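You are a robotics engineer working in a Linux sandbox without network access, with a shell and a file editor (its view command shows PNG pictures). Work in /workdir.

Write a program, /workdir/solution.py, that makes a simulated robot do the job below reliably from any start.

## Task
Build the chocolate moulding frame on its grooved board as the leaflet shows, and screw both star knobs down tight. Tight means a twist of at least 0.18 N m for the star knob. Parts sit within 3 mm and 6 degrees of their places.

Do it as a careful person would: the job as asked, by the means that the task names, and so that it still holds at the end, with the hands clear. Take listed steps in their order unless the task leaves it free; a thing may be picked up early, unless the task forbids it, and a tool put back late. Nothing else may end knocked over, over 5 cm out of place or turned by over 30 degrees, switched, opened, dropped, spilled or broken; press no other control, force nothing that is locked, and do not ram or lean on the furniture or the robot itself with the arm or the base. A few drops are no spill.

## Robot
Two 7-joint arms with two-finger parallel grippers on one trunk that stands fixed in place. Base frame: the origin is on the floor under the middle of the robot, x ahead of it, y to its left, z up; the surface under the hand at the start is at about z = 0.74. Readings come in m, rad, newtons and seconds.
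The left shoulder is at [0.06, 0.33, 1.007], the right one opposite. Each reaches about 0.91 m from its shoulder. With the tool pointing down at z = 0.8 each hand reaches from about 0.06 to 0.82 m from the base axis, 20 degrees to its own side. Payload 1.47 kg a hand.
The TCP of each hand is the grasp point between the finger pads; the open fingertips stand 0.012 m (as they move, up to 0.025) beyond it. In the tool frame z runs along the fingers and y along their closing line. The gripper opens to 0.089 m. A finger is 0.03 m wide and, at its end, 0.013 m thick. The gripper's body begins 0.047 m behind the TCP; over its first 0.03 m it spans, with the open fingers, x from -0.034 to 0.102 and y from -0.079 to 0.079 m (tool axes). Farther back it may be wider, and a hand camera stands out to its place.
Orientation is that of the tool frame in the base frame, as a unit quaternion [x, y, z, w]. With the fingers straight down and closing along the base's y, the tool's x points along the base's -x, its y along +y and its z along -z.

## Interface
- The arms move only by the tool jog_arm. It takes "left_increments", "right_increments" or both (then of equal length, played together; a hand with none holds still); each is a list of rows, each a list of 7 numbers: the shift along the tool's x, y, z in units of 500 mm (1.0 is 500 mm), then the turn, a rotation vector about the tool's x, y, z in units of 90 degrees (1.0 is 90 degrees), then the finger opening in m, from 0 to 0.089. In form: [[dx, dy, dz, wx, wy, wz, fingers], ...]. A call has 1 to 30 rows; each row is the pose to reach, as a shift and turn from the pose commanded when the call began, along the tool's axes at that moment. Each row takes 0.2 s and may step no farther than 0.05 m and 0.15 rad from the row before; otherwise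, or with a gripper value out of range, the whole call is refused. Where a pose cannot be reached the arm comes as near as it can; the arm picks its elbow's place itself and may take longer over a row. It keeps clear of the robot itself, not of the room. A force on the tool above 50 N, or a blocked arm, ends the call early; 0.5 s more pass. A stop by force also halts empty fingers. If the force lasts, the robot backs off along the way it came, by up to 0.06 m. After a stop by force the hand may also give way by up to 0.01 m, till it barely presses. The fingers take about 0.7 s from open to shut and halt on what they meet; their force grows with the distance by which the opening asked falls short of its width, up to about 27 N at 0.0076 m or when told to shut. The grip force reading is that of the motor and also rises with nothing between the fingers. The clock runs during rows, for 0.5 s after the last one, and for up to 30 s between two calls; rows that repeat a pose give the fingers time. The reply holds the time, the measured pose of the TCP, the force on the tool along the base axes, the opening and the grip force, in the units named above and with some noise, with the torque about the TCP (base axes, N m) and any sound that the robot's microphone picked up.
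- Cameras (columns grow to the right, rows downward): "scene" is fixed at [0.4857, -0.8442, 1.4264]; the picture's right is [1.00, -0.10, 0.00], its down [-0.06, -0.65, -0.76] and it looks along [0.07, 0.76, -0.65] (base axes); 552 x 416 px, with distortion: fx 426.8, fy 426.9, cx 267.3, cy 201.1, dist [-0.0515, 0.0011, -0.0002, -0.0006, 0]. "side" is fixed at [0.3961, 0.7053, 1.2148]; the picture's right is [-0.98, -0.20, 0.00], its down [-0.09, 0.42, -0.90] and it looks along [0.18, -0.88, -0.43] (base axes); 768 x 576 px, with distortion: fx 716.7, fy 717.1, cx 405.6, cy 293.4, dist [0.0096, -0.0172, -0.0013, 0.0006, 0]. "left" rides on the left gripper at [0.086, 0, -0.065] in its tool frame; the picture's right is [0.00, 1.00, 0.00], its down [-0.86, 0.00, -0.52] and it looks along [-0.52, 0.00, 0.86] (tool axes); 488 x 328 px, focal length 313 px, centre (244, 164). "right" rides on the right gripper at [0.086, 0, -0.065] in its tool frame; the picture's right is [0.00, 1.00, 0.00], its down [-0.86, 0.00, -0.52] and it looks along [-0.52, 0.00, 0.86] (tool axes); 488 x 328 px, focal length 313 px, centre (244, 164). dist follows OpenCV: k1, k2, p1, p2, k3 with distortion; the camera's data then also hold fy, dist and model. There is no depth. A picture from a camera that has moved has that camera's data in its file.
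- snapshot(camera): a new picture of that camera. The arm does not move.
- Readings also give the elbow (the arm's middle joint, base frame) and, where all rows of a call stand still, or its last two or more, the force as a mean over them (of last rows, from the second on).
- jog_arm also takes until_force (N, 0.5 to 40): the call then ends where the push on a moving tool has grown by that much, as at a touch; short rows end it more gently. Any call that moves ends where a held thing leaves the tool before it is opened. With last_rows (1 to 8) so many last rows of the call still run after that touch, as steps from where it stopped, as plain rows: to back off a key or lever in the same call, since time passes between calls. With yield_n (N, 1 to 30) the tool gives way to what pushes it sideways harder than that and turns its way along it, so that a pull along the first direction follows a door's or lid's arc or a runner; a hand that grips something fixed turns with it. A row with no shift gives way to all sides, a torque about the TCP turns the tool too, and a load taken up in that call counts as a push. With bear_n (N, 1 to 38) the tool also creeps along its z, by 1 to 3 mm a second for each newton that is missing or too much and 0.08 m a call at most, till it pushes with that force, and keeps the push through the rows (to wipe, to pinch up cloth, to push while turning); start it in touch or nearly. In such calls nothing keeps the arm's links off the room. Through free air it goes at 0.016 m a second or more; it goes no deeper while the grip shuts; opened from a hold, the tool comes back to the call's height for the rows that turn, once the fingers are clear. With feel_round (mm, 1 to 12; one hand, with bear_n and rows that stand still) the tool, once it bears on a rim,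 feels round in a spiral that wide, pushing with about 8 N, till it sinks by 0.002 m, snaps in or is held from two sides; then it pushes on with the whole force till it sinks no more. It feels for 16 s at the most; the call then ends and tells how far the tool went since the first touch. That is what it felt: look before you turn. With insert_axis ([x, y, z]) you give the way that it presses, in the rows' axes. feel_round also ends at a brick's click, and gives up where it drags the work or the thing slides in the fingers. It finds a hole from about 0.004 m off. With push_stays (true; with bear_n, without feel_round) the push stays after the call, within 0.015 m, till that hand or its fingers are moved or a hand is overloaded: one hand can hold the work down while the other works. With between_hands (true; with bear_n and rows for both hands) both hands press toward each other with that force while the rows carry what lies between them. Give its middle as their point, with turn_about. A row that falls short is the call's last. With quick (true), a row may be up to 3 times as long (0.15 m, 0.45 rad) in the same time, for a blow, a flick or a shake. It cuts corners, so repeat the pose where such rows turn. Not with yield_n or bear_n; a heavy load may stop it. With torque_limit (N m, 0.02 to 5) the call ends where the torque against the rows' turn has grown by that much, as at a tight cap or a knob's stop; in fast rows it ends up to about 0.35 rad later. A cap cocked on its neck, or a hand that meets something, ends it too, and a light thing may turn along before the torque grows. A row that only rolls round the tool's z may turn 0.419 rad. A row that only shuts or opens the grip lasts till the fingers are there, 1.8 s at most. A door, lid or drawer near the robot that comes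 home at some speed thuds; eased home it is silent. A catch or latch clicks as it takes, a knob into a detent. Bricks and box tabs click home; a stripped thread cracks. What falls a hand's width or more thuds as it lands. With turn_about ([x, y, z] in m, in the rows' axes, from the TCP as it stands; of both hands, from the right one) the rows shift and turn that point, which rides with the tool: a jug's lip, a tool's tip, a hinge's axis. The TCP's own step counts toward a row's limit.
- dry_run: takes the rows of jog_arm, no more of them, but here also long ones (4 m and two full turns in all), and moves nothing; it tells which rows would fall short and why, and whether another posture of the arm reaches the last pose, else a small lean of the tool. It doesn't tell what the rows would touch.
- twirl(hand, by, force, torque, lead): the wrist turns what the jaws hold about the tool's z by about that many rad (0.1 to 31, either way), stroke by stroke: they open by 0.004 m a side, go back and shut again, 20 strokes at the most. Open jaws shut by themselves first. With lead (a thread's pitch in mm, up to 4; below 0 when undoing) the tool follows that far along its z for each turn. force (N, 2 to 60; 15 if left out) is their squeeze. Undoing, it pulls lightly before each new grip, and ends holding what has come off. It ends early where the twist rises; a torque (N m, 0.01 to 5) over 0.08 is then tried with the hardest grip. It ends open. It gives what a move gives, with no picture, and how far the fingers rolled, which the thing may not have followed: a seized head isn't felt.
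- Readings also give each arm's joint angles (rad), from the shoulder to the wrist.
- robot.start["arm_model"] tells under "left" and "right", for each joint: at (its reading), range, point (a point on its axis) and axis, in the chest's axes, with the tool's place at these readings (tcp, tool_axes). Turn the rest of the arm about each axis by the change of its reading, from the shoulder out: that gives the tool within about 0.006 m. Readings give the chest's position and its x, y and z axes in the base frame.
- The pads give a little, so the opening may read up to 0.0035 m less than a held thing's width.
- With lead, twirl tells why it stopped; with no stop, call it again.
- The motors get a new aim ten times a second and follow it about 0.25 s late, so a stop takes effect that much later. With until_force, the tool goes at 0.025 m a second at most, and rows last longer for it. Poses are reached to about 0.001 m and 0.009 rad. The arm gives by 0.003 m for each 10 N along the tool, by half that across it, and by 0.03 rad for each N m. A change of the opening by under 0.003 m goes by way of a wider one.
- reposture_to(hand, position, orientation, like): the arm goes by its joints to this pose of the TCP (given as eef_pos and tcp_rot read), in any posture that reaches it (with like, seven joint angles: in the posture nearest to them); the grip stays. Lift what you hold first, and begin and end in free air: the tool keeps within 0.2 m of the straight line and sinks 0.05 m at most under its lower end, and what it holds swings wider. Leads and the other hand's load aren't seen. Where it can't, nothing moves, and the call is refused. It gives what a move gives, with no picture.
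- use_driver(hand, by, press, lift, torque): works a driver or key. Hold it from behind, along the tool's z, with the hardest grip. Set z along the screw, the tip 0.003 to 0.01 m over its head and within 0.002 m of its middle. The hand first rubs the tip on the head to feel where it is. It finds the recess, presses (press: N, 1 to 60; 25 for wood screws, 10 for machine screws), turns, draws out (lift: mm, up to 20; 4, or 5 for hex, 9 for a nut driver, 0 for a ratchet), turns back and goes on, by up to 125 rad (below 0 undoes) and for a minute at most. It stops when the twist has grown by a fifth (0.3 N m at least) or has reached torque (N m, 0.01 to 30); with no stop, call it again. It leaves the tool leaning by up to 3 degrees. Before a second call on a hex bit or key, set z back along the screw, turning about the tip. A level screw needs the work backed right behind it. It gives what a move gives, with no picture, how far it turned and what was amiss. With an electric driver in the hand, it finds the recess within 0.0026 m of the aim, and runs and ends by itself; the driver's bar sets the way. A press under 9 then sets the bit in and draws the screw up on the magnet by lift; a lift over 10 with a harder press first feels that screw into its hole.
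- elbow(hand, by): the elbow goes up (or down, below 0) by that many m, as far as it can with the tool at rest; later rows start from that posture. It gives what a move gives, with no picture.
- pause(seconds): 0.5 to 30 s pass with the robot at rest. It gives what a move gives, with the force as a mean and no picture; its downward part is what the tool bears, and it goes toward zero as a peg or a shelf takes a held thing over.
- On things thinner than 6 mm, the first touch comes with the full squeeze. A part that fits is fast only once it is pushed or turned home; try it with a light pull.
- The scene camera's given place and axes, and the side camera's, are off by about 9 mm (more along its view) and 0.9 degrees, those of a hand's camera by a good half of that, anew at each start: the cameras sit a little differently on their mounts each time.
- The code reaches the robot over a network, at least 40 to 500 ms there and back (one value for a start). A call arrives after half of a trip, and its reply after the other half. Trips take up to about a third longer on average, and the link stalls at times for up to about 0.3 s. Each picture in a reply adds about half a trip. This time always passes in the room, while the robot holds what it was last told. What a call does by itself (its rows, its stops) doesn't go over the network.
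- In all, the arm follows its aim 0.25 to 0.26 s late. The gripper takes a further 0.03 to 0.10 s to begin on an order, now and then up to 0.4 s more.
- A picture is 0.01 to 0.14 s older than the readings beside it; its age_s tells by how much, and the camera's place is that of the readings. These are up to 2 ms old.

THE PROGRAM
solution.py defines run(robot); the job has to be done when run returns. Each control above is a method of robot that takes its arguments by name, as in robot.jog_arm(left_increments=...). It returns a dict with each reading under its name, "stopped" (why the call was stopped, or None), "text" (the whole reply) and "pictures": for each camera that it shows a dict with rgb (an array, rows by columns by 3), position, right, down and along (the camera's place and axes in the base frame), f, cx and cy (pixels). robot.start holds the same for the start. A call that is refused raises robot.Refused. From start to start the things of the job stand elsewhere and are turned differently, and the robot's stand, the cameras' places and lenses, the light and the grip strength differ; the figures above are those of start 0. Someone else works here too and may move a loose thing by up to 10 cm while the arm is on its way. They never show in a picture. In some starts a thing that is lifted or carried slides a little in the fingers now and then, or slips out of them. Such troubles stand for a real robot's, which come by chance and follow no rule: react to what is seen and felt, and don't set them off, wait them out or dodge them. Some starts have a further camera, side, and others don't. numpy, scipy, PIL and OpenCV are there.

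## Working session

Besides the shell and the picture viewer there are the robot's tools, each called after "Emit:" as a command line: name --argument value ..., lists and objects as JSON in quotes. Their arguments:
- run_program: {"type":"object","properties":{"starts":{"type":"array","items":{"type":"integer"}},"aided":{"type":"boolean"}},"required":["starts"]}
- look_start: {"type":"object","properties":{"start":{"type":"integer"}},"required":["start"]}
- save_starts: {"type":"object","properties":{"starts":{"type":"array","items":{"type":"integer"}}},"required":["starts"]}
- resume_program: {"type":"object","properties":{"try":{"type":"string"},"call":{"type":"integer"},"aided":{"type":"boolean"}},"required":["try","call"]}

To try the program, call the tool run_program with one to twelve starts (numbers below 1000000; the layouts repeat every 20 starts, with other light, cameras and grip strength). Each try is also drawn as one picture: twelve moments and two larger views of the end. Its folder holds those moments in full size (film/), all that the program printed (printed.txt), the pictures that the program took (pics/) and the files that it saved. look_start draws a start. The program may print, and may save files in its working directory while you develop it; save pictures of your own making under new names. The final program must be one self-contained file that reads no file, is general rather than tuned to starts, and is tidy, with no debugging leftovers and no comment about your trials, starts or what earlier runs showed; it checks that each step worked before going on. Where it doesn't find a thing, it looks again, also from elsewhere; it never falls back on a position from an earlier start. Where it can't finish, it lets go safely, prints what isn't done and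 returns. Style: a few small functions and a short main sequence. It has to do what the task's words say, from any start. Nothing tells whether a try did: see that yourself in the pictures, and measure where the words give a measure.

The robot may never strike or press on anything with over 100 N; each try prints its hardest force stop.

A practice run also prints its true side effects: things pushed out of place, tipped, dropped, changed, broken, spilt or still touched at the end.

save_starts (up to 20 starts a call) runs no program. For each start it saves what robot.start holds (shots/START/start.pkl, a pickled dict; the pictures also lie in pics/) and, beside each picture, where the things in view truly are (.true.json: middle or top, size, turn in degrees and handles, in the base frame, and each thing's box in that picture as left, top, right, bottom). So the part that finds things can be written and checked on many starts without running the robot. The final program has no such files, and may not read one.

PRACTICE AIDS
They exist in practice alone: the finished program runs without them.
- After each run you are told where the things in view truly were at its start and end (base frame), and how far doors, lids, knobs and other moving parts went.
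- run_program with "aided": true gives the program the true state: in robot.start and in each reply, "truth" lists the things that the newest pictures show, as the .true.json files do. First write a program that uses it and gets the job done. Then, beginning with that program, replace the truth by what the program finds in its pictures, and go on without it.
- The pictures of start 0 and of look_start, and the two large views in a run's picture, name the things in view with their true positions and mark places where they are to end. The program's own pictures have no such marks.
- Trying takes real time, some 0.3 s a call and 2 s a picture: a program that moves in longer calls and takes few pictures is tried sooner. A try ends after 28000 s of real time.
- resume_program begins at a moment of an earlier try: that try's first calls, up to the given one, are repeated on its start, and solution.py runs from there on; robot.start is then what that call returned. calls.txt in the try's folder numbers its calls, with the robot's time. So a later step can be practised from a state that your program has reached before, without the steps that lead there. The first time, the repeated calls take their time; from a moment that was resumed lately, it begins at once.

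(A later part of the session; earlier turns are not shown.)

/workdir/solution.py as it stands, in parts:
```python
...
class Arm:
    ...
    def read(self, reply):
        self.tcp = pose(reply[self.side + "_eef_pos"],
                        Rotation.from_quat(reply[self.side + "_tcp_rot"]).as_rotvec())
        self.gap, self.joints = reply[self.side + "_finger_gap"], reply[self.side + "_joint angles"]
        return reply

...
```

View /workdir/pics/m1.png

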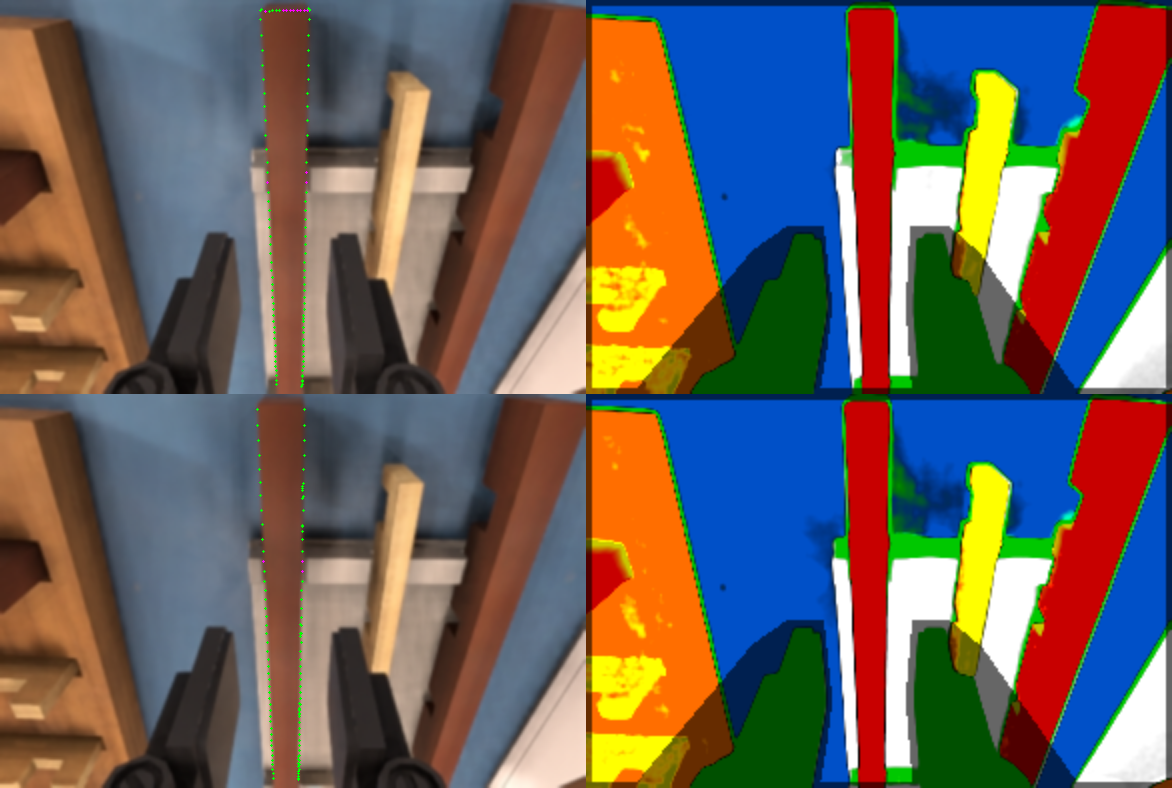

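```bash
cd /workdir; cat src/*.py > solution.py; cp solution.py dev/solution_027.py; diff dev/solution_024.py solution.py; python3 -B -c "import solution"; awk 'length>120' solution.py | wc -l; grep -n -i "open(\|pickle\|truth\|debug\|trial\|start [0-9]" solution.py
```

```text
1163c1163
<     """Feel the held knob onto its stud and turn it, jaws shut, until a light pull shows that it has caught."""
---
>     """Turn the held knob on its stud until a light pull shows that it has caught; if it hasn't, feel for the stud."""
1165c1165
<     for _ in range(3):
---
>     for attempt in range(4):
1167c1167
<         arm.play([arm.tcp] * 3, bear_n=10, feel_round=4)
---
>         arm.play([arm.tcp] * 3, bear_n=10, **{"feel_round": 4} if attempt else {})
0
```

Emit:
run_program --starts '[144,145,146,147,148,149,150,151,152,153,154,155]' --aided false

```text
start 144: the program ran to its end; ended at 1493 s after 592 calls; force stops 0; side effects: none; picture: runs/027_start144/film.png
truly, at the start (base frame, m): grooved board middle [0.334, -0.043, 0.778], turned -89.0 degrees; end slat middle [0.385, 0.304, 0.762], turned -5.0 degrees; cross slat middle [0.375, 0.184, 0.762], turned -5.0 degrees; cross slat middle [0.389, 0.343, 0.762], turned -5.0 degrees; cross slat middle [0.382, 0.264, 0.762], turned -5.0 degrees; end slat middle [0.559, 0.222, 0.755], turned 98.0 degrees; side rail middle [0.482, -0.035, 0.76], turned -90.0 degrees; dividing rail middle [0.599, -0.009, 0.753], turned -91.0 degrees; side rail middle [0.566, -0.035, 0.76], turned -90.0 degrees; clamp bar middle [0.321, -0.242, 0.75], turned -89.0 degrees; clamp bar middle [0.326, -0.339, 0.75], turned -81.0 degrees; star knob middle [0.473, -0.266, 0.752], turned -61.0 degrees; star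 knob middle [0.65, -0.295, 0.752], turned 78.0 degrees; cross slat holder middle [0.382, 0.264, 0.748], turned -95.0 degrees; long rail holder middle [0.524, -0.035, 0.748], turned 0.0 degrees; splash hood middle [0.447, -0.475, 0.768], turned -90.0 degrees
truly, at the end (base frame, m): grooved board middle [0.334, -0.044, 0.778], turned -89.0 degrees; end slat middle [0.333, 0.064, 0.779], turned -180.0 degrees; cross slat middle [0.335, -0.098, 0.779], turned 0.0 degrees; cross slat middle [0.334, 0.01, 0.779], turned 0.0 degrees; cross slat middle [0.334, -0.044, 0.779], turned 0.0 degrees; end slat middle [0.335, -0.152, 0.779], turned 0.0 degrees; side rail middle [0.267, -0.045, 0.781], turned -89.0 degrees; dividing rail middle [0.335, -0.044, 0.781], turned -89.0 degrees; side rail middle [0.402, -0.044, 0.781], turned -89.0 degrees; clamp bar middle [0.333, 0.088, 0.796], turned -89.0 degrees; clamp bar middle [0.336, -0.174, 0.796], turned -89.0 degrees; star knob middle [0.333, 0.087, 0.818], turned -59.0 degrees; star knob middle [0.335, -0.175, 0.818], turned 16.0 degrees; splash hood middle [0.447, -0.475, 0.768], turned -90.0 degrees; auger middle [0.527, -0.626, 0.776], turned 180.0 degrees; auger rest middle [0.527, -0.645, 0.758], turned -90.0 degrees
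the end slat slipped out of the fingers; looking again
the fingers didn't get hold of the clamp bar; looking again
The frame is built and both star knobs are tight.

start 145: the program ran to its end; ended at 1321 s after 618 calls; force stops 0; side effects: none; picture: runs/027_start145/film.png
truly, at the start (base frame, m): grooved board middle [0.585, -0.091, 0.778], turned -94.0 degrees; end slat middle [0.58, 0.247, 0.762], turned 0.0 degrees; cross slat middle [0.581, 0.127, 0.762], turned 0.0 degrees; cross slat middle [0.58, 0.287, 0.762], turned 0.0 degrees; cross slat middle [0.58, 0.207, 0.762], turned 0.0 degrees; end slat middle [0.76, 0.185, 0.755], turned -99.0 degrees; side rail middle [0.74, -0.093, 0.76], turned -87.0 degrees; dividing rail middle [0.782, -0.091, 0.76], turned -87.0 degrees; side rail middle [0.854, 0.059, 0.753], turned -80.0 degrees; clamp bar middle [0.582, -0.291, 0.75], turned -90.0 degrees; clamp bar middle [0.56, -0.396, 0.75], turned -55.0 degrees; star knob middle [0.748, -0.387, 0.752], turned -82.0 degrees; star knob middle [0.782, -0.285, 0.752], turned 98.0 degrees; cross slat holder middle [0.58, 0.207, 0.748], turned -90.0 degrees; grinding disc middle [0.547, -0.525, 0.754], turned -90.0 degrees; long rail holder middle [0.782, -0.091, 0.748], turned 3.0 degrees
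truly, at the end (base frame, m): grooved board middle [0.585, -0.092, 0.778], turned -94.0 degrees; end slat middle [0.593, 0.016, 0.779], turned -4.0 degrees; cross slat middle [0.582, -0.145, 0.779], turned -4.0 degrees; cross slat middle [0.59, -0.038, 0.779], turned -4.0 degrees; cross slat middle [0.586, -0.091, 0.779], turned -4.0 degrees; end slat middle [0.578, -0.199, 0.779], turned -4.0 degrees; side rail middle [0.518, -0.087, 0.781], turned -94.0 degrees; dividing rail middle [0.585, -0.092, 0.781], turned -94.0 degrees; side rail middle [0.654, -0.095, 0.781], turned -94.0 degrees; clamp bar middle [0.595, 0.038, 0.796], turned -94.0 degrees; clamp bar middle [0.578, -0.222, 0.796], turned -94.0 degrees; star knob middle [0.577, -0.222, 0.818], turned 128.0 degrees; star knob middle [0.594, 0.039, 0.818], turned 81.0 degrees; grinding disc middle [0.547, -0.525, 0.754], turned -90.0 degrees; splash hood middle [0.697, -0.525, 0.768], turned -90.0 degrees; bridge bar middle [0.577, -0.62, 0.749], turned -90.0 degrees
the cross slat slipped out of the fingers; looking again
the side rail slipped out of the fingers; looking again
the right hand met something on its way; looking again
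the clamp bar has been moved; looking again
The frame is built and both star knobs are tight.

start 146: the program ran to its end; ended at 1226 s after 508 calls; force stops 0; side effects: none; picture: runs/027_start146/film.png
truly, at the start (base frame, m): grooved board middle [0.48, -0.1, 0.778], turned -87.0 degrees; end slat middle [0.679, 0.149, 0.755], turned 45.0 degrees; cross slat middle [0.481, 0.142, 0.762], turned 7.0 degrees; cross slat middle [0.461, 0.301, 0.762], turned 7.0 degrees; cross slat middle [0.471, 0.221, 0.762], turned 7.0 degrees; end slat middle [0.476, 0.182, 0.762], turned 7.0 degrees; side rail middle [0.625, -0.133, 0.76], turned -87.0 degrees; dividing rail middle [0.667, -0.131, 0.76], turned -87.0 degrees; side rail middle [0.709, -0.128, 0.76], turned -87.0 degrees; clamp bar middle [0.471, -0.325, 0.75], turned -92.0 degrees; clamp bar middle [0.483, -0.425, 0.75], turned 105.0 degrees; star knob middle [0.697, -0.336, 0.752], turned 134.0 degrees; star knob middle [0.625, -0.347, 0.752], turned -135.0 degrees; cross slat holder middle [0.471, 0.221, 0.748], turned -83.0 degrees; grinding disc middle [0.447, -0.525, 0.754], turned -90.0 degrees; long rail holder middle [0.667, -0.131, 0.748], turned 3.0 degrees
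truly, at the end (base frame, m): grooved board middle [0.479, -0.1, 0.778], turned -87.0 degrees; end slat middle [0.474, 0.008, 0.779], turned 3.0 degrees; cross slat middle [0.482, -0.153, 0.779], turned 3.0 degrees; cross slat middle [0.477, -0.046, 0.779], turned 3.0 degrees; cross slat middle [0.479, -0.1, 0.779], turned 3.0 degrees; end slat middle [0.484, -0.207, 0.779], turned 3.0 degrees; side rail middle [0.412, -0.103, 0.781], turned -87.0 degrees; dividing rail middle [0.479, -0.099, 0.781], turned -87.0 degrees; side rail middle [0.547, -0.096, 0.781], turned -87.0 degrees; clamp bar middle [0.473, 0.032, 0.796], turned -87.0 degrees; clamp bar middle [0.485, -0.23, 0.796], turned 93.0 degrees; star knob middle [0.485, -0.23, 0.818], turned 75.0 degrees; star knob middle [0.473, 0.031, 0.818], turned 21.0 degrees; splash hood middle [0.597, -0.525, 0.768], turned -90.0 degrees; grinding disc middle [0.447, -0.525, 0.754], turned -90.0 degrees; bridge bar middle [0.477, -0.62, 0.749], turned -90.0 degrees
the cross slat slipped out of the fingers; looking again
The frame is built and both star knobs are tight.

start 147: the program ran to its end; ended at 1014 s after 427 calls; force stops 0; side effects: none; picture: runs/027_start147/film.png
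truly, at the start (base frame, m): grooved board middle [0.466, 0.035, 0.778], turned -91.0 degrees; end slat middle [0.452, 0.35, 0.762], turned 2.0 degrees; cross slat middle [0.456, 0.23, 0.762], turned 2.0 degrees; cross slat middle [0.451, 0.39, 0.762], turned 2.0 degrees; cross slat middle [0.697, 0.318, 0.755], turned -44.0 degrees; end slat middle [0.454, 0.27, 0.762], turned 2.0 degrees; side rail middle [0.639, 0.013, 0.76], turned -85.0 degrees; dividing rail middle [0.681, 0.016, 0.76], turned -85.0 degrees; side rail middle [0.723, 0.019, 0.76], turned -85.0 degrees; clamp bar middle [0.573, -0.169, 0.75], turned -91.0 degrees; clamp bar middle [0.436, -0.319, 0.75], turned 110.0 degrees; star knob middle [0.556, -0.263, 0.752], turned -89.0 degrees; star knob middle [0.775, -0.266, 0.752], turned -49.0 degrees; cross slat holder middle [0.453, 0.31, 0.748], turned -88.0 degrees; grinding disc middle [0.447, -0.425, 0.754], turned -90.0 degrees; splash hood middle [0.597, -0.425, 0.768], turned -90.0 degrees
truly, at the end (base frame, m): grooved board middle [0.466, 0.035, 0.778], turned -91.0 degrees; end slat middle [0.469, 0.143, 0.779], turned -1.0 degrees; cross slat middle [0.465, -0.019, 0.779], turned -1.0 degrees; cross slat middle [0.467, 0.035, 0.779], turned -1.0 degrees; cross slat middle [0.468, 0.089, 0.779], turned -1.0 degrees; end slat middle [0.464, -0.073, 0.779], turned -1.0 degrees; side rail middle [0.399, 0.036, 0.781], turned -91.0 degrees; dividing rail middle [0.466, 0.036, 0.781], turned -92.0 degrees; side rail middle [0.534, 0.034, 0.781], turned -91.0 degrees; clamp bar middle [0.47, 0.166, 0.796], turned -91.0 degrees; clamp bar middle [0.463, -0.095, 0.796], turned 89.0 degrees; star knob middle [0.469, 0.166, 0.818],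 turned -168.0 degrees; star knob middle [0.463, -0.096, 0.818], turned -97.0 degrees; splash hood middle [0.597, -0.425, 0.768], turned -90.0 degrees; grinding disc middle [0.447, -0.425, 0.754], turned -90.0 degrees; bridge bar middle [0.477, -0.52, 0.749], turned -90.0 degrees
The frame is built and both star knobs are tight.

start 148: the program ran to its end; ended at 1296 s after 541 calls; force stops 0; side effects: none; picture: runs/027_start148/film.png
truly, at the start (base frame, m): grooved board middle [0.367, 0.028, 0.778], turned -90.0 degrees; end slat middle [0.421, 0.346, 0.762], turned 5.0 degrees; cross slat middle [0.43, 0.226, 0.762], turned 5.0 degrees; cross slat middle [0.417, 0.386, 0.762], turned 5.0 degrees; cross slat middle [0.424, 0.306, 0.762], turned 5.0 degrees; end slat middle [0.427, 0.266, 0.762], turned 5.0 degrees; side rail middle [0.522, 0.026, 0.76], turned -101.0 degrees; dividing rail middle [0.563, 0.019, 0.76], turned -101.0 degrees; side rail middle [0.605, 0.011, 0.76], turned -101.0 degrees; clamp bar middle [0.3, -0.247, 0.75], turned 18.0 degrees; clamp bar middle [0.475, -0.293, 0.75], turned -18.0 degrees; star knob middle [0.54, -0.17, 0.752], turned -16.0 degrees; star knob middle [0.635, -0.22, 0.752], turned 22.0 degrees; cross slat holder middle [0.424, 0.306, 0.748], turned -85.0 degrees; long rail holder middle [0.563, 0.019, 0.748], turned -11.0 degrees; splash hood middle [0.497, -0.425, 0.768], turned -90.0 degrees
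truly, at the end (base frame, m): grooved board middle [0.366, 0.028, 0.778], turned -90.0 degrees; end slat middle [0.367, 0.135, 0.779], turned 0.0 degrees; cross slat middle [0.366, -0.027, 0.779], turned 0.0 degrees; cross slat middle [0.367, 0.081, 0.779], turned 0.0 degrees; cross slat middle [0.366, 0.027, 0.779], turned 0.0 degrees; end slat middle [0.367, -0.081, 0.779], turned 0.0 degrees; side rail middle [0.299, 0.027, 0.781], turned -90.0 degrees; dividing rail middle [0.367, 0.027, 0.781], turned -90.0 degrees; side rail middle [0.435, 0.027, 0.781], turned -90.0 degrees; clamp bar middle [0.367, 0.159, 0.796], turned 90.0 degrees; clamp bar middle [0.367, -0.103, 0.796], turned -90.0 degrees; star knob middle [0.366, 0.159, 0.818], turned -42.0 degrees; star knob middle [0.366, -0.103, 0.818], turned -10.0 degrees; splash hood middle [0.497, -0.425, 0.768], turned -90.0 degrees; auger middle [0.577, -0.576, 0.776], turned 180.0 degrees; auger rest middle [0.577, -0.595, 0.758], turned -90.0 degrees
the end slat slipped out of the fingers; looking again
the cross slat slipped out of the fingers; looking again
The frame is built and both star knobs are tight.

start 149: the program ran to its end; ended at 1288 s after 461 calls; force stops 0; side effects: none; picture: runs/027_start149/film.png
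truly, at the start (base frame, m): grooved board middle [0.521, -0.027, 0.778], turned -87.0 degrees; end slat middle [0.518, 0.315, 0.762], turned 2.0 degrees; cross slat middle [0.691, 0.237, 0.755], turned -91.0 degrees; cross slat middle [0.517, 0.355, 0.762], turned 2.0 degrees; cross slat middle [0.519, 0.275, 0.762], turned 2.0 degrees; end slat middle [0.52, 0.235, 0.762], turned 2.0 degrees; side rail middle [0.669, -0.072, 0.76], turned -90.0 degrees; dividing rail middle [0.711, -0.073, 0.76], turned -90.0 degrees; side rail middle [0.806, -0.003, 0.753], turned 84.0 degrees; clamp bar middle [0.507, -0.248, 0.75], turned -87.0 degrees; clamp bar middle [0.544, -0.302, 0.75], turned -87.0 degrees; star knob middle [0.626, -0.409, 0.752], turned 76.0 degrees; star knob middle [0.72, -0.387, 0.752], turned 78.0 degrees; cross slat holder middle [0.519, 0.275, 0.748], turned -88.0 degrees; grinding disc middle [0.497, -0.475, 0.754], turned -90.0 degrees; long rail holder middle [0.711, -0.073, 0.748], turned 0.0 degrees
truly, at the end (base frame, m): grooved board middle [0.522, -0.027, 0.778], turned -86.0 degrees; end slat middle [0.515, 0.081, 0.779], turned 4.0 degrees; cross slat middle [0.522, -0.027, 0.779], turned -176.0 degrees; cross slat middle [0.519, 0.027, 0.779], turned 4.0 degrees; cross slat middle [0.526, -0.081, 0.779], turned 4.0 degrees; end slat middle [0.529, -0.134, 0.779], turned 4.0 degrees; side rail middle [0.454, -0.031, 0.781], turned -86.0 degrees; dividing rail middle [0.522, -0.026, 0.781], turned -86.0 degrees; side rail middle [0.59, -0.023, 0.781], turned 94.0 degrees; clamp bar middle [0.513, 0.105, 0.796], turned -86.0 degrees; clamp bar middle [0.531, -0.157, 0.796], turned -86.0 degrees; star knob middle [0.513, 0.104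, 0.818], turned 26.0 degrees; star knob middle [0.53, -0.157, 0.818], turned 24.0 degrees; grinding disc middle [0.497, -0.475, 0.754], turned -90.0 degrees; splash hood middle [0.647, -0.475, 0.768], turned -90.0 degrees; bridge bar middle [0.527, -0.57, 0.749], turned -90.0 degrees
no cross slat is in sight; looking again
The frame is built and both star knobs are tight.

start 150: the program ran to its end; ended at 1216 s after 481 calls; force stops 0; side effects: none; picture: runs/027_start150/film.png
truly, at the start (base frame, m): grooved board middle [0.518, 0.009, 0.778], turned -93.0 degrees; end slat middle [0.552, 0.428, 0.755], turned -5.0 degrees; cross slat middle [0.526, 0.218, 0.762], turned -1.0 degrees; cross slat middle [0.742, 0.267, 0.755], turned 126.0 degrees; cross slat middle [0.527, 0.298, 0.762], turned -1.0 degrees; end slat middle [0.527, 0.258, 0.762], turned -1.0 degrees; side rail middle [0.703, 0.022, 0.76], turned -90.0 degrees; dividing rail middle [0.745, 0.022, 0.76], turned -90.0 degrees; side rail middle [0.787, 0.022, 0.76], turned -90.0 degrees; clamp bar middle [0.567, -0.279, 0.75], turned -58.0 degrees; clamp bar middle [0.783, -0.283, 0.75], turned 170.0 degrees; star knob middle [0.673, -0.171, 0.752], turned 61.0 degrees; star knob middle [0.712, -0.32, 0.752], turned 49.0 degrees; grinding disc middle [0.497, -0.425, 0.754], turned -90.0 degrees; cross slat holder middle [0.527, 0.298, 0.748], turned -91.0 degrees; splash hood middle [0.647, -0.425, 0.768], turned -90.0 degrees
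truly, at the end (base frame, m): grooved board middle [0.517, 0.009, 0.778], turned -93.0 degrees; end slat middle [0.523, 0.117, 0.779], turned -3.0 degrees; cross slat middle [0.515, -0.045, 0.779], turned -3.0 degrees; cross slat middle [0.52, 0.063, 0.779], turned 177.0 degrees; cross slat middle [0.517, 0.009, 0.779], turned -3.0 degrees; end slat middle [0.512, -0.099, 0.779], turned -3.0 degrees; side rail middle [0.45, 0.013, 0.781], turned -93.0 degrees; dividing rail middle [0.517, 0.009, 0.781], turned -93.0 degrees; side rail middle [0.585, 0.006, 0.781], turned -93.0 degrees; clamp bar middle [0.524, 0.14, 0.796], turned -93.0 degrees; clamp bar middle [0.51, -0.123, 0.796], turned -93.0 degrees; star knob middle [0.523, 0.139, 0.818], turned 12.0 degrees; star knob middle [0.511, -0.122, 0.818], turned 19.0 degrees; grinding disc middle [0.497, -0.425, 0.754], turned -90.0 degrees; splash hood middle [0.647, -0.425, 0.768], turned -90.0 degrees; bridge bar middle [0.527, -0.52, 0.749], turned -90.0 degrees
the dividing rail slipped out of the fingers; looking again
The frame is built and both star knobs are tight.

start 151: the program ran to its end; ended at 1128 s after 486 calls; force stops 0; side effects: none; picture: runs/027_start151/film.png
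truly, at the start (base frame, m): grooved board middle [0.487, -0.072, 0.778], turned -93.0 degrees; end slat middle [0.576, 0.215, 0.755], turned 93.0 degrees; cross slat middle [0.462, 0.142, 0.762], turned 4.0 degrees; cross slat middle [0.449, 0.301, 0.762], turned 4.0 degrees; cross slat middle [0.456, 0.222, 0.762], turned 4.0 degrees; end slat middle [0.459, 0.182, 0.762], turned 4.0 degrees; side rail middle [0.762, -0.068, 0.753], turned 91.0 degrees; dividing rail middle [0.672, -0.039, 0.76], turned -90.0 degrees; side rail middle [0.714, -0.039, 0.76], turned -90.0 degrees; clamp bar middle [0.599, -0.263, 0.75], turned -91.0 degrees; clamp bar middle [0.571, -0.316, 0.75], turned -87.0 degrees; star knob middle [0.722, -0.349, 0.752], turned 70.0 degrees; star knob middle [0.548, -0.465, 0.752], turned 21.0 degrees; cross slat holder middle [0.456, 0.222, 0.748], turned -86.0 degrees; grinding disc middle [0.447, -0.525, 0.754], turned -90.0 degrees
truly, at the end (base frame, m): grooved board middle [0.486, -0.072, 0.778], turned -93.0 degrees; end slat middle [0.492, 0.036, 0.779], turned 177.0 degrees; cross slat middle [0.483, -0.126, 0.779], turned -3.0 degrees; cross slat middle [0.489, -0.018, 0.779], turned -3.0 degrees; cross slat middle [0.486, -0.072, 0.779], turned -3.0 degrees; end slat middle [0.481, -0.18, 0.779], turned -3.0 degrees; side rail middle [0.554, -0.076, 0.781], turned 87.0 degrees; dividing rail middle [0.486, -0.072, 0.781], turned -93.0 degrees; side rail middle [0.419, -0.068, 0.781], turned -93.0 degrees; clamp bar middle [0.494, 0.06, 0.796], turned -93.0 degrees; clamp bar middle [0.481, -0.203, 0.796], turned -93.0 degrees; star knob middle [0.493, 0.059, 0.818], turned 20.0 degrees; star knob middle [0.48, -0.202,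 0.818], turned 21.0 degrees; splash hood middle [0.597, -0.525, 0.768], turned -90.0 degrees; grinding disc middle [0.447, -0.525, 0.754], turned -90.0 degrees; bridge bar middle [0.477, -0.62, 0.749], turned -90.0 degrees
the side rail has been moved; looking again
The frame is built and both star knobs are tight.

start 152: the program ran to its end; ended at 1257 s after 452 calls; force stops 0; side effects: none; picture: runs/027_start152/film.png
truly, at the start (base frame, m): grooved board middle [0.537, -0.08, 0.778], turned -91.0 degrees; end slat middle [0.542, 0.238, 0.762], turned 4.0 degrees; cross slat middle [0.694, 0.213, 0.755], turned -72.0 degrees; cross slat middle [0.539, 0.278, 0.762], turned 4.0 degrees; cross slat middle [0.545, 0.198, 0.762], turned 4.0 degrees; end slat middle [0.547, 0.158, 0.762], turned 4.0 degrees; side rail middle [0.677, -0.102, 0.76], turned -91.0 degrees; dividing rail middle [0.719, -0.103, 0.76], turned -91.0 degrees; side rail middle [0.819, -0.124, 0.753], turned 83.0 degrees; clamp bar middle [0.544, -0.33, 0.75], turned -88.0 degrees; clamp bar middle [0.747, -0.358, 0.75], turned -100.0 degrees; star knob middle [0.525, -0.282, 0.752], turned -172.0 degrees; star knob middle [0.452, -0.278, 0.752], turned 172.0 degrees; cross slat holder middle [0.545, 0.198, 0.748], turned -86.0 degrees; grinding disc middle [0.497, -0.525, 0.754], turned -90.0 degrees; splash hood middle [0.647, -0.525, 0.768], turned -90.0 degrees
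truly, at the end (base frame, m): grooved board middle [0.537, -0.08, 0.778], turned -91.0 degrees; end slat middle [0.54, 0.027, 0.779], turned -1.0 degrees; cross slat middle [0.536, -0.135, 0.779], turned -1.0 degrees; cross slat middle [0.537, -0.081, 0.779], turned -1.0 degrees; cross slat middle [0.539, -0.027, 0.779], turned -1.0 degrees; end slat middle [0.534, -0.189, 0.779], turned -1.0 degrees; side rail middle [0.47, -0.079, 0.781], turned -91.0 degrees; dividing rail middle [0.537, -0.08, 0.781], turned -91.0 degrees; side rail middle [0.605, -0.082, 0.781], turned 88.0 degrees; clamp bar middle [0.541, 0.051, 0.796], turned -91.0 degrees; clamp bar middle [0.535, -0.211, 0.796], turned -92.0 degrees; star knob middle [0.541, 0.05, 0.818], turned 134.0 degrees; star knob middle [0.534, -0.211, 0.818], turned 139.0 degrees; grinding disc middle [0.497, -0.525, 0.754], turned -90.0 degrees; splash hood middle [0.647, -0.525, 0.768], turned -90.0 degrees; bridge bar middle [0.527, -0.62, 0.749], turned -90.0 degrees
no cross slat is in sight; looking again
The frame is built and both star knobs are tight.

start 153: the program ran to its end; ended at 1054 s after 413 calls; force stops 0; side effects: none; picture: runs/027_start153/film.png
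truly, at the start (base frame, m): grooved board middle [0.494, -0.072, 0.778], turned -88.0 degrees; end slat middle [0.49, 0.255, 0.762], turned -1.0 degrees; cross slat middle [0.487, 0.136, 0.762], turned -1.0 degrees; cross slat middle [0.646, 0.193, 0.755], turned 81.0 degrees; cross slat middle [0.766, 0.142, 0.755], turned 92.0 degrees; end slat middle [0.488, 0.176, 0.762], turned -1.0 degrees; side rail middle [0.665, -0.104, 0.76], turned -97.0 degrees; dividing rail middle [0.707, -0.11, 0.76], turned -97.0 degrees; side rail middle [0.748, -0.115, 0.76], turned -97.0 degrees; clamp bar middle [0.576, -0.339, 0.75], turned -4.0 degrees; clamp bar middle [0.453, -0.339, 0.75], turned -93.0 degrees; star knob middle [0.66, -0.292, 0.752], turned 169.0 degrees; star knob middle [0.754, -0.302, 0.752], turned -5.0 degrees; cross slat holder middle [0.489, 0.216, 0.748], turned -91.0 degrees; long rail holder middle [0.707, -0.11, 0.748], turned -7.0 degrees; grinding disc middle [0.447, -0.525, 0.754], turned -90.0 degrees
truly, at the end (base frame, m): grooved board middle [0.493, -0.072, 0.778], turned -88.0 degrees; end slat middle [0.49, 0.037, 0.779], turned 2.0 degrees; cross slat middle [0.495, -0.125, 0.779], turned 2.0 degrees; cross slat middle [0.493, -0.071, 0.779], turned 2.0 degrees; cross slat middle [0.492, -0.017, 0.779], turned 2.0 degrees; end slat middle [0.497, -0.179, 0.779], turned 2.0 degrees; side rail middle [0.425, -0.074, 0.781], turned -88.0 degrees; dividing rail middle [0.494, -0.071, 0.781], turned -88.0 degrees; side rail middle [0.561, -0.068, 0.781], turned -88.0 degrees; clamp bar middle [0.498, -0.202, 0.796], turned -88.0 degrees; clamp bar middle [0.489, 0.06, 0.796], turned -88.0 degrees; star knob middle [0.489, 0.059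, 0.818], turned 142.0 degrees; star knob middle [0.498, -0.202, 0.818], turned -34.0 degrees; splash hood middle [0.597, -0.525, 0.768], turned -90.0 degrees; grinding disc middle [0.447, -0.525, 0.754], turned -90.0 degrees; bridge bar middle [0.477, -0.62, 0.749], turned -90.0 degrees
The frame is built and both star knobs are tight.

start 154: the program ran to its end; ended at 1072 s after 411 calls; force stops 0; side effects: none; picture: runs/027_start154/film.png
truly, at the start (base frame, m): grooved board middle [0.486, -0.027, 0.778], turned -95.0 degrees; end slat middle [0.501, 0.303, 0.762], turned 18.0 degrees; cross slat middle [0.715, 0.231, 0.755], turned -92.0 degrees; cross slat middle [0.488, 0.341, 0.762], turned 18.0 degrees; cross slat middle [0.663, 0.199, 0.755], turned 105.0 degrees; end slat middle [0.526, 0.226, 0.762], turned 18.0 degrees; side rail middle [0.632, -0.058, 0.76], turned -89.0 degrees; dividing rail middle [0.674, -0.057, 0.76], turned -89.0 degrees; side rail middle [0.716, -0.056, 0.76], turned -89.0 degrees; clamp bar middle [0.401, -0.326, 0.75], turned -29.0 degrees; clamp bar middle [0.628, -0.269, 0.75], turned -96.0 degrees; star knob middle [0.595, -0.407, 0.752], turned -79.0 degrees; star knob middle [0.527, -0.338, 0.752], turned -134.0 degrees; cross slat holder middle [0.513, 0.264, 0.748], turned -72.0 degrees; grinding disc middle [0.447, -0.475, 0.754], turned -90.0 degrees; splash hood middle [0.597, -0.475, 0.768], turned -90.0 degrees
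truly, at the end (base frame, m): grooved board middle [0.486, -0.027, 0.778], turned -95.0 degrees; end slat middle [0.495, 0.081, 0.779], turned -5.0 degrees; cross slat middle [0.486, -0.027, 0.779], turned -5.0 degrees; cross slat middle [0.49, 0.027, 0.779], turned -5.0 degrees; cross slat middle [0.481, -0.081, 0.779], turned 175.0 degrees; end slat middle [0.477, -0.134, 0.779], turned -5.0 degrees; side rail middle [0.418, -0.021, 0.781], turned -95.0 degrees; dividing rail middle [0.485, -0.027, 0.781], turned -95.0 degrees; side rail middle [0.554, -0.032, 0.781], turned -95.0 degrees; clamp bar middle [0.475, -0.157, 0.796], turned -95.0 degrees; clamp bar middle [0.497, 0.104, 0.796], turned -95.0 degrees; star knob middle [0.474, -0.158, 0.818], turned -100.0 degrees; star knob middle [0.497, 0.103, 0.818], turned -162.0 degrees; splash hood middle [0.597, -0.475, 0.768], turned -90.0 degrees; grinding disc middle [0.447, -0.475, 0.754], turned -90.0 degrees; bridge bar middle [0.477, -0.57, 0.749], turned -90.0 degrees
The frame is built and both star knobs are tight.

start 155: the program ran to its end; ended at 1631 s after 669 calls; force stops 0; side effects: none; picture: runs/027_start155/film.png
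truly, at the start (base frame, m): grooved board middle [0.47, -0.02, 0.778], turned -92.0 degrees; end slat middle [0.49, 0.316, 0.762], turned 5.0 degrees; cross slat middle [0.688, 0.144, 0.755], turned 11.0 degrees; cross slat middle [0.674, 0.273, 0.755], turned -91.0 degrees; cross slat middle [0.493, 0.276, 0.762], turned 5.0 degrees; end slat middle [0.497, 0.236, 0.762], turned 5.0 degrees; side rail middle [0.629, -0.093, 0.76], turned 99.0 degrees; dividing rail middle [0.674, -0.035, 0.76], turned -90.0 degrees; side rail middle [0.716, -0.035, 0.76], turned -90.0 degrees; clamp bar middle [0.471, -0.222, 0.75], turned -92.0 degrees; clamp bar middle [0.674, -0.277, 0.75], turned -95.0 degrees; star knob middle [0.765, -0.209, 0.752], turned -101.0 degrees; star knob middle [0.485, -0.333, 0.752], turned -122.0 degrees; cross slat holder middle [0.493, 0.276, 0.748], turned -85.0 degrees; grinding disc middle [0.447, -0.475, 0.754], turned -90.0 degrees; long rail holder middle [0.674, -0.035, 0.748], turned 0.0 degrees
truly, at the end (base frame, m): grooved board middle [0.469, -0.02, 0.778], turned -92.0 degrees; end slat middle [0.472, 0.088, 0.779], turned -2.0 degrees; cross slat middle [0.467, -0.074, 0.779], turned -2.0 degrees; cross slat middle [0.471, 0.034, 0.779], turned -2.0 degrees; cross slat middle [0.469, -0.02, 0.779], turned -2.0 degrees; end slat middle [0.465, -0.128, 0.779], turned -2.0 degrees; side rail middle [0.401, -0.018, 0.781], turned 88.0 degrees; dividing rail middle [0.469, -0.02, 0.781], turned -92.0 degrees; side rail middle [0.536, -0.023, 0.781], turned -92.0 degrees; clamp bar middle [0.473, 0.112, 0.796], turned -92.0 degrees; clamp bar middle [0.465, -0.15, 0.796], turned -92.0 degrees; star knob middle [0.474, 0.111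, 0.818], turned -168.0 degrees; star knob middle [0.465, -0.151, 0.818], turned -156.0 degrees; splash hood middle [0.597, -0.475, 0.768], turned -90.0 degrees; grinding disc middle [0.447, -0.475, 0.754], turned -90.0 degrees; bridge bar middle [0.477, -0.57, 0.749], turned -90.0 degrees
the cross slat slipped out of the fingers; looking again
the fingers didn't get hold of the cross slat; looking again
the cross slat was hemmed in; looking again
The frame is built and both star knobs are tight.
```

```bash
cd /workdir; export OMP_NUM_THREADS=1; python3 - <<'E'
import re,glob,cv2,numpy as np
src=open('dev/ends024.py').read(); tail=src[src.index('S=[['):]
D={144:"334 -44 -89;333 64 -180;335 -98 0;334 10 0;334 -44 0;335 -152 0;267 -45 -89;335 -44 -89;402 -44 -89;333 88 -89;336 -174 -89;333 87 0;335 -175 0",
145:"585 -92 -94;593 16 -4;582 -145 -4;590 -38 -4;586 -91 -4;578 -199 -4;518 -87 -94;585 -92 -94;654 -95 -94;595 38 -94;578 -222 -94;577 -222 0;594 39 0",
146:"479 -100 -87;474 8 3;482 -153 3;477 -46 3;479 -100 3;484 -207 3;412 -103 -87;479 -99 -87;547 -96 -87;473 32 -87;485 -230 93;485 -230 0;473 31 0",
147:"466 35 -91;469 143 -1;465 -19 -1;467 35 -1;468 89 -1;464 -73 -1;399 36 -91;466 36 -92;534 34 -91;470 166 -91;463 -95 89;469 166 0;463 -96 0",
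148:"366 28 -90;367 135 0;366 -27 0;367 81 0;366 27 0;367 -81 0;299 27 -90;367 27 -90;435 27 -90;367 159 90;367 -103 -90;366 159 0;366 -103 0",
149:"522 -27 -86;515 81 4;522 -27 -176;519 27 4;526 -81 4;529 -134 4;454 -31 -86;522 -26 -86;590 -23 94;513 105 -86;531 -157 -86;513 104 0;530 -157 0",
150:"517 9 -93;523 117 -3;515 -45 -3;520 63 177;517 9 -3;512 -99 -3;450 13 -93;517 9 -93;585 6 -93;524 140 -93;510 -123 -93;523 139 0;511 -122 0",
151:"486 -72 -93;492 36 177;483 -126 -3;489 -18 -3;486 -72 -3;481 -180 -3;554 -76 87;486 -72 -93;419 -68 -93;494 60 -93;481 -203 -93;493 59 0;480 -202 0",
152:"537 -80 -91;540 27 -1;536 -135 -1;537 -81 -1;539 -27 -1;534 -189 -1;470 -79 -91;537 -80 -91;605 -82 88;541 51 -91;535 -211 -92;541 50 0;534 -211 0",
153:"493 -72 -88;490 37 2;495 -125 2;493 -71 2;492 -17 2;497 -179 2;425 -74 -88;494 -71 -88;561 -68 -88;498 -202 -88;489 60 -88;489 59 0;498 -202 0",
154:"486 -27 -95;495 81 -5;486 -27 -5;490 27 -5;481 -81 175;477 -134 -5;418 -21 -95;485 -27 -95;554 -32 -95;475 -157 -95;497 104 -95;474 -158 0;497 103 0",
155:"469 -20 -92;472 88 -2;467 -74 -2;471 34 -2;469 -20 -2;465 -128 -2;401 -18 88;469 -20 -92;536 -23 -92;473 112 -92;465 -150 -92;474 111 0;465 -151 0"}
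exec(tail)
ims=[]
for s in D:
    fs=sorted(glob.glob(f'runs/027_start{s}/pics/*_[lr][ei]*.png'),key=lambda f:int(f.split('/')[-1].split('_')[0]))
    im=cv2.resize(cv2.imread(fs[-2]),(390,262)); cv2.putText(im,str(s),(4,20),0,0.7,(255,255,255),2); ims.append(im)
cv2.imwrite('pics/m1.png',np.vstack([np.hstack(ims[i:i+4]) for i in (0,4,8)]))
E
cat runs/027_*/printed.txt | sort | uniq -c | sort -rn; for d in runs/027_*; do grep -c twirl $d/calls.txt; done | tr '\n' ' '; cmp solution.py runs/027_start155/solution.py && echo same file
```

```text
144 worst offset 1.5 mm, worst turn 1 deg
145 worst offset 2.5 mm, worst turn 0 deg
146 worst offset 1.6 mm, worst turn 0 deg
147 worst offset 1.8 mm, worst turn 1 deg
148 worst offset 1.4 mm, worst turn 0 deg
149 worst offset 1.7 mm, worst turn 0 deg
150 worst offset 1.6 mm, worst turn 0 deg
151 worst offset 1.9 mm, worst turn 0 deg
152 worst offset 2.3 mm, worst turn 1 deg
153 worst offset 1.6 mm, worst turn 0 deg
154 worst offset 1.1 mm, worst turn 0 deg
155 worst offset 1.5 mm, worst turn 0 deg
     12 The frame is built and both star knobs are tight.
      4 the cross slat slipped out of the fingers; looking again
      2 the end slat slipped out of the fingers; looking again
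      2 no cross slat is in sight; looking again
      1 the side rail slipped out of the fingers; looking again
      1 the side rail has been moved; looking again
      1 the right hand met something on its way; looking again
      1 the fingers didn't get hold of the cross slat; looking again
      1 the fingers didn't get hold of the clamp bar; looking again
      1 the dividing rail slipped out of the fingers; looking again
      1 the cross slat was hemmed in; looking again
      1 the clamp bar has been moved; looking again
6 6 6 6 6 6 6 6 6 6 6 6 same file
```

View /workdir/pics/m1.png

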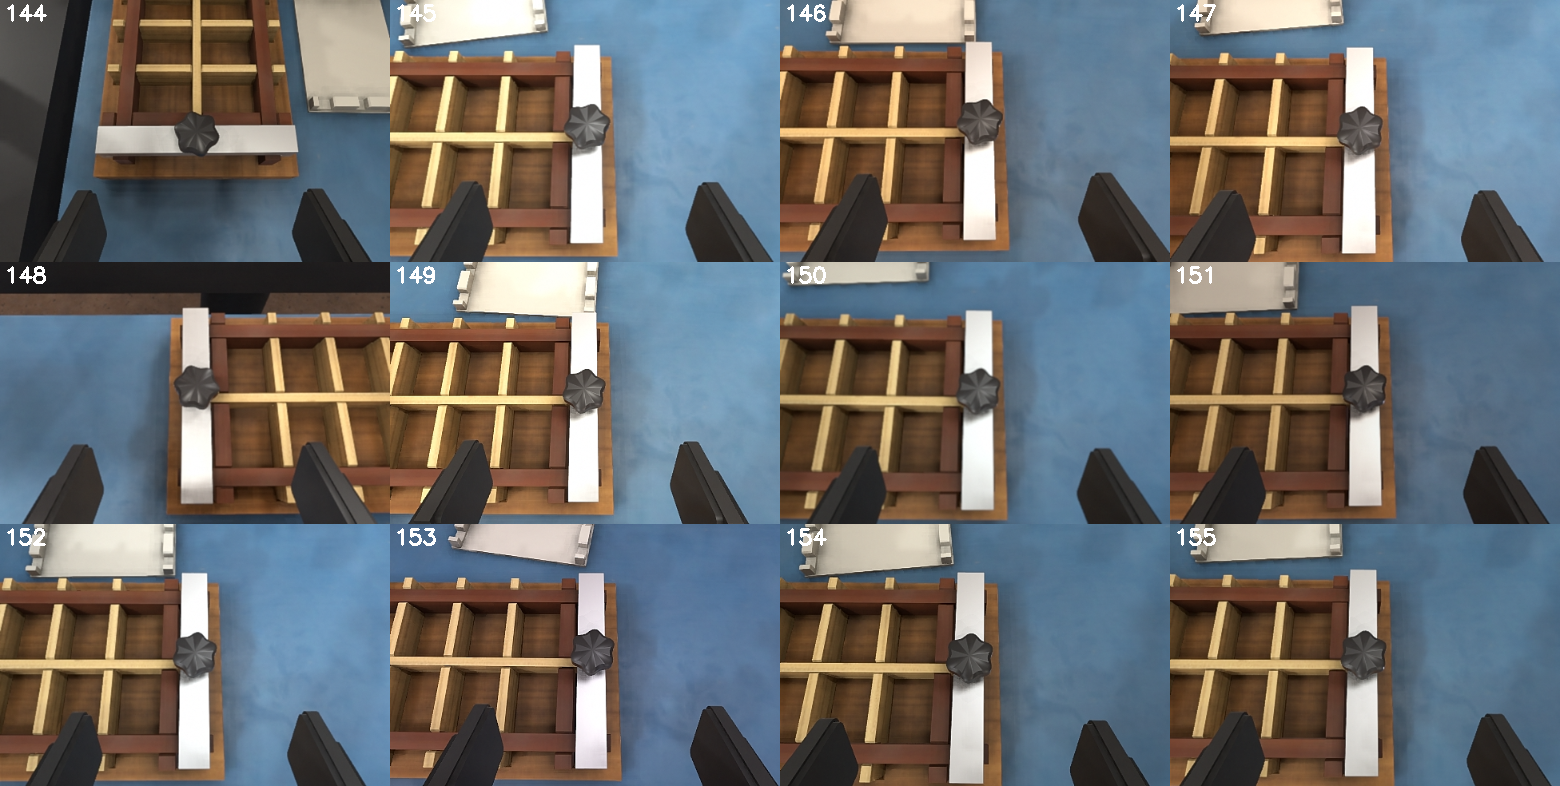

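View /workdir/runs/027_start155/film.png

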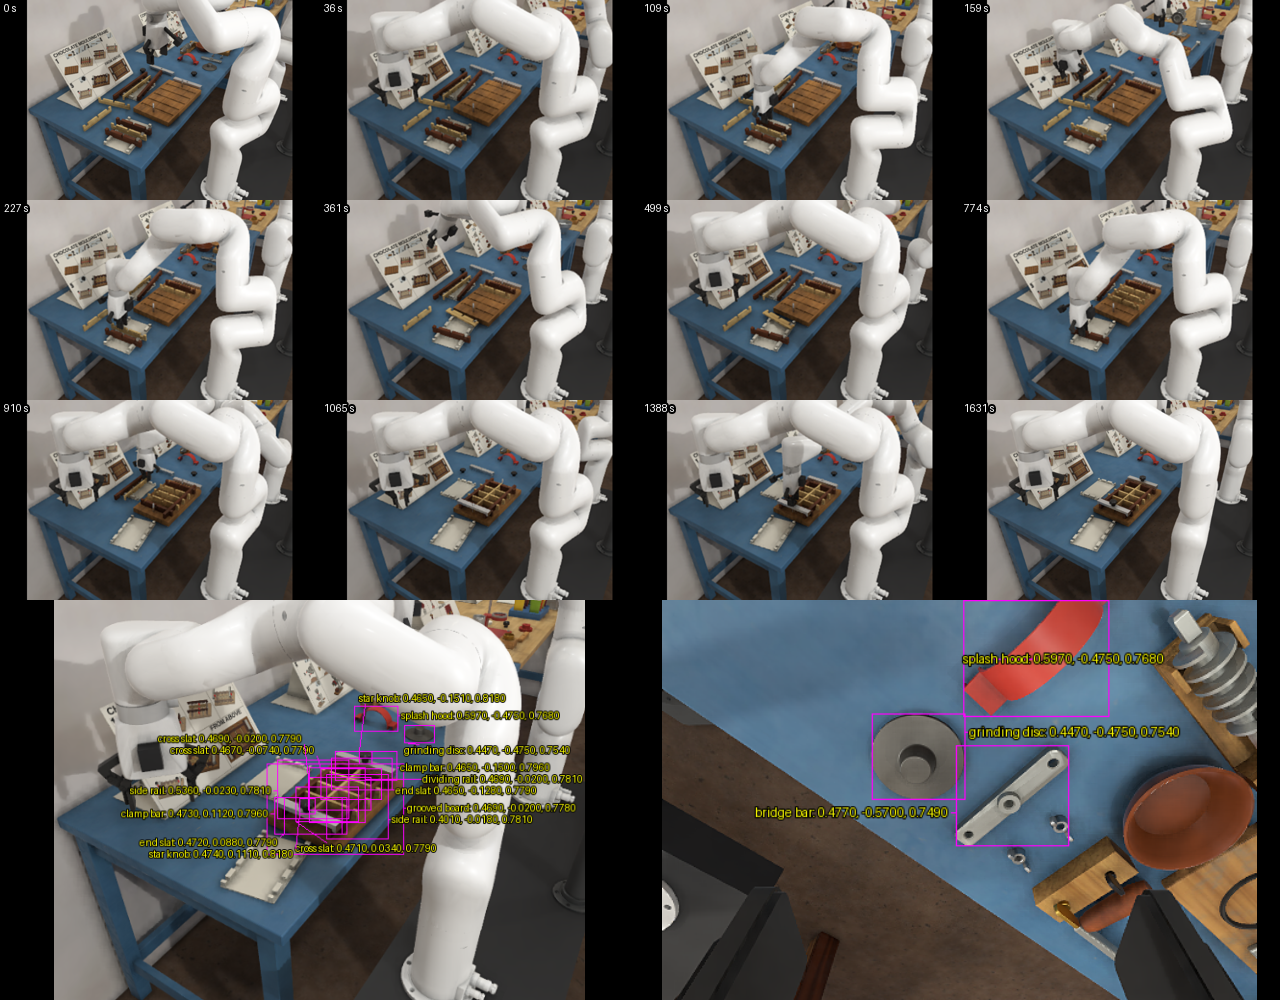

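```bash
cd /workdir && cmp solution.py dev/solution_027.py && echo "identical to the version of the last run" && python3 -m py_compile solution.py && echo compiles && wc -l solution.py && grep -nE "open\(|pickle|truth|imwrite|\.save\(|np\.load" solution.py; echo "grep done"
```

```text
identical to the version of the last run
compiles
1340 solution.py
grep done
```

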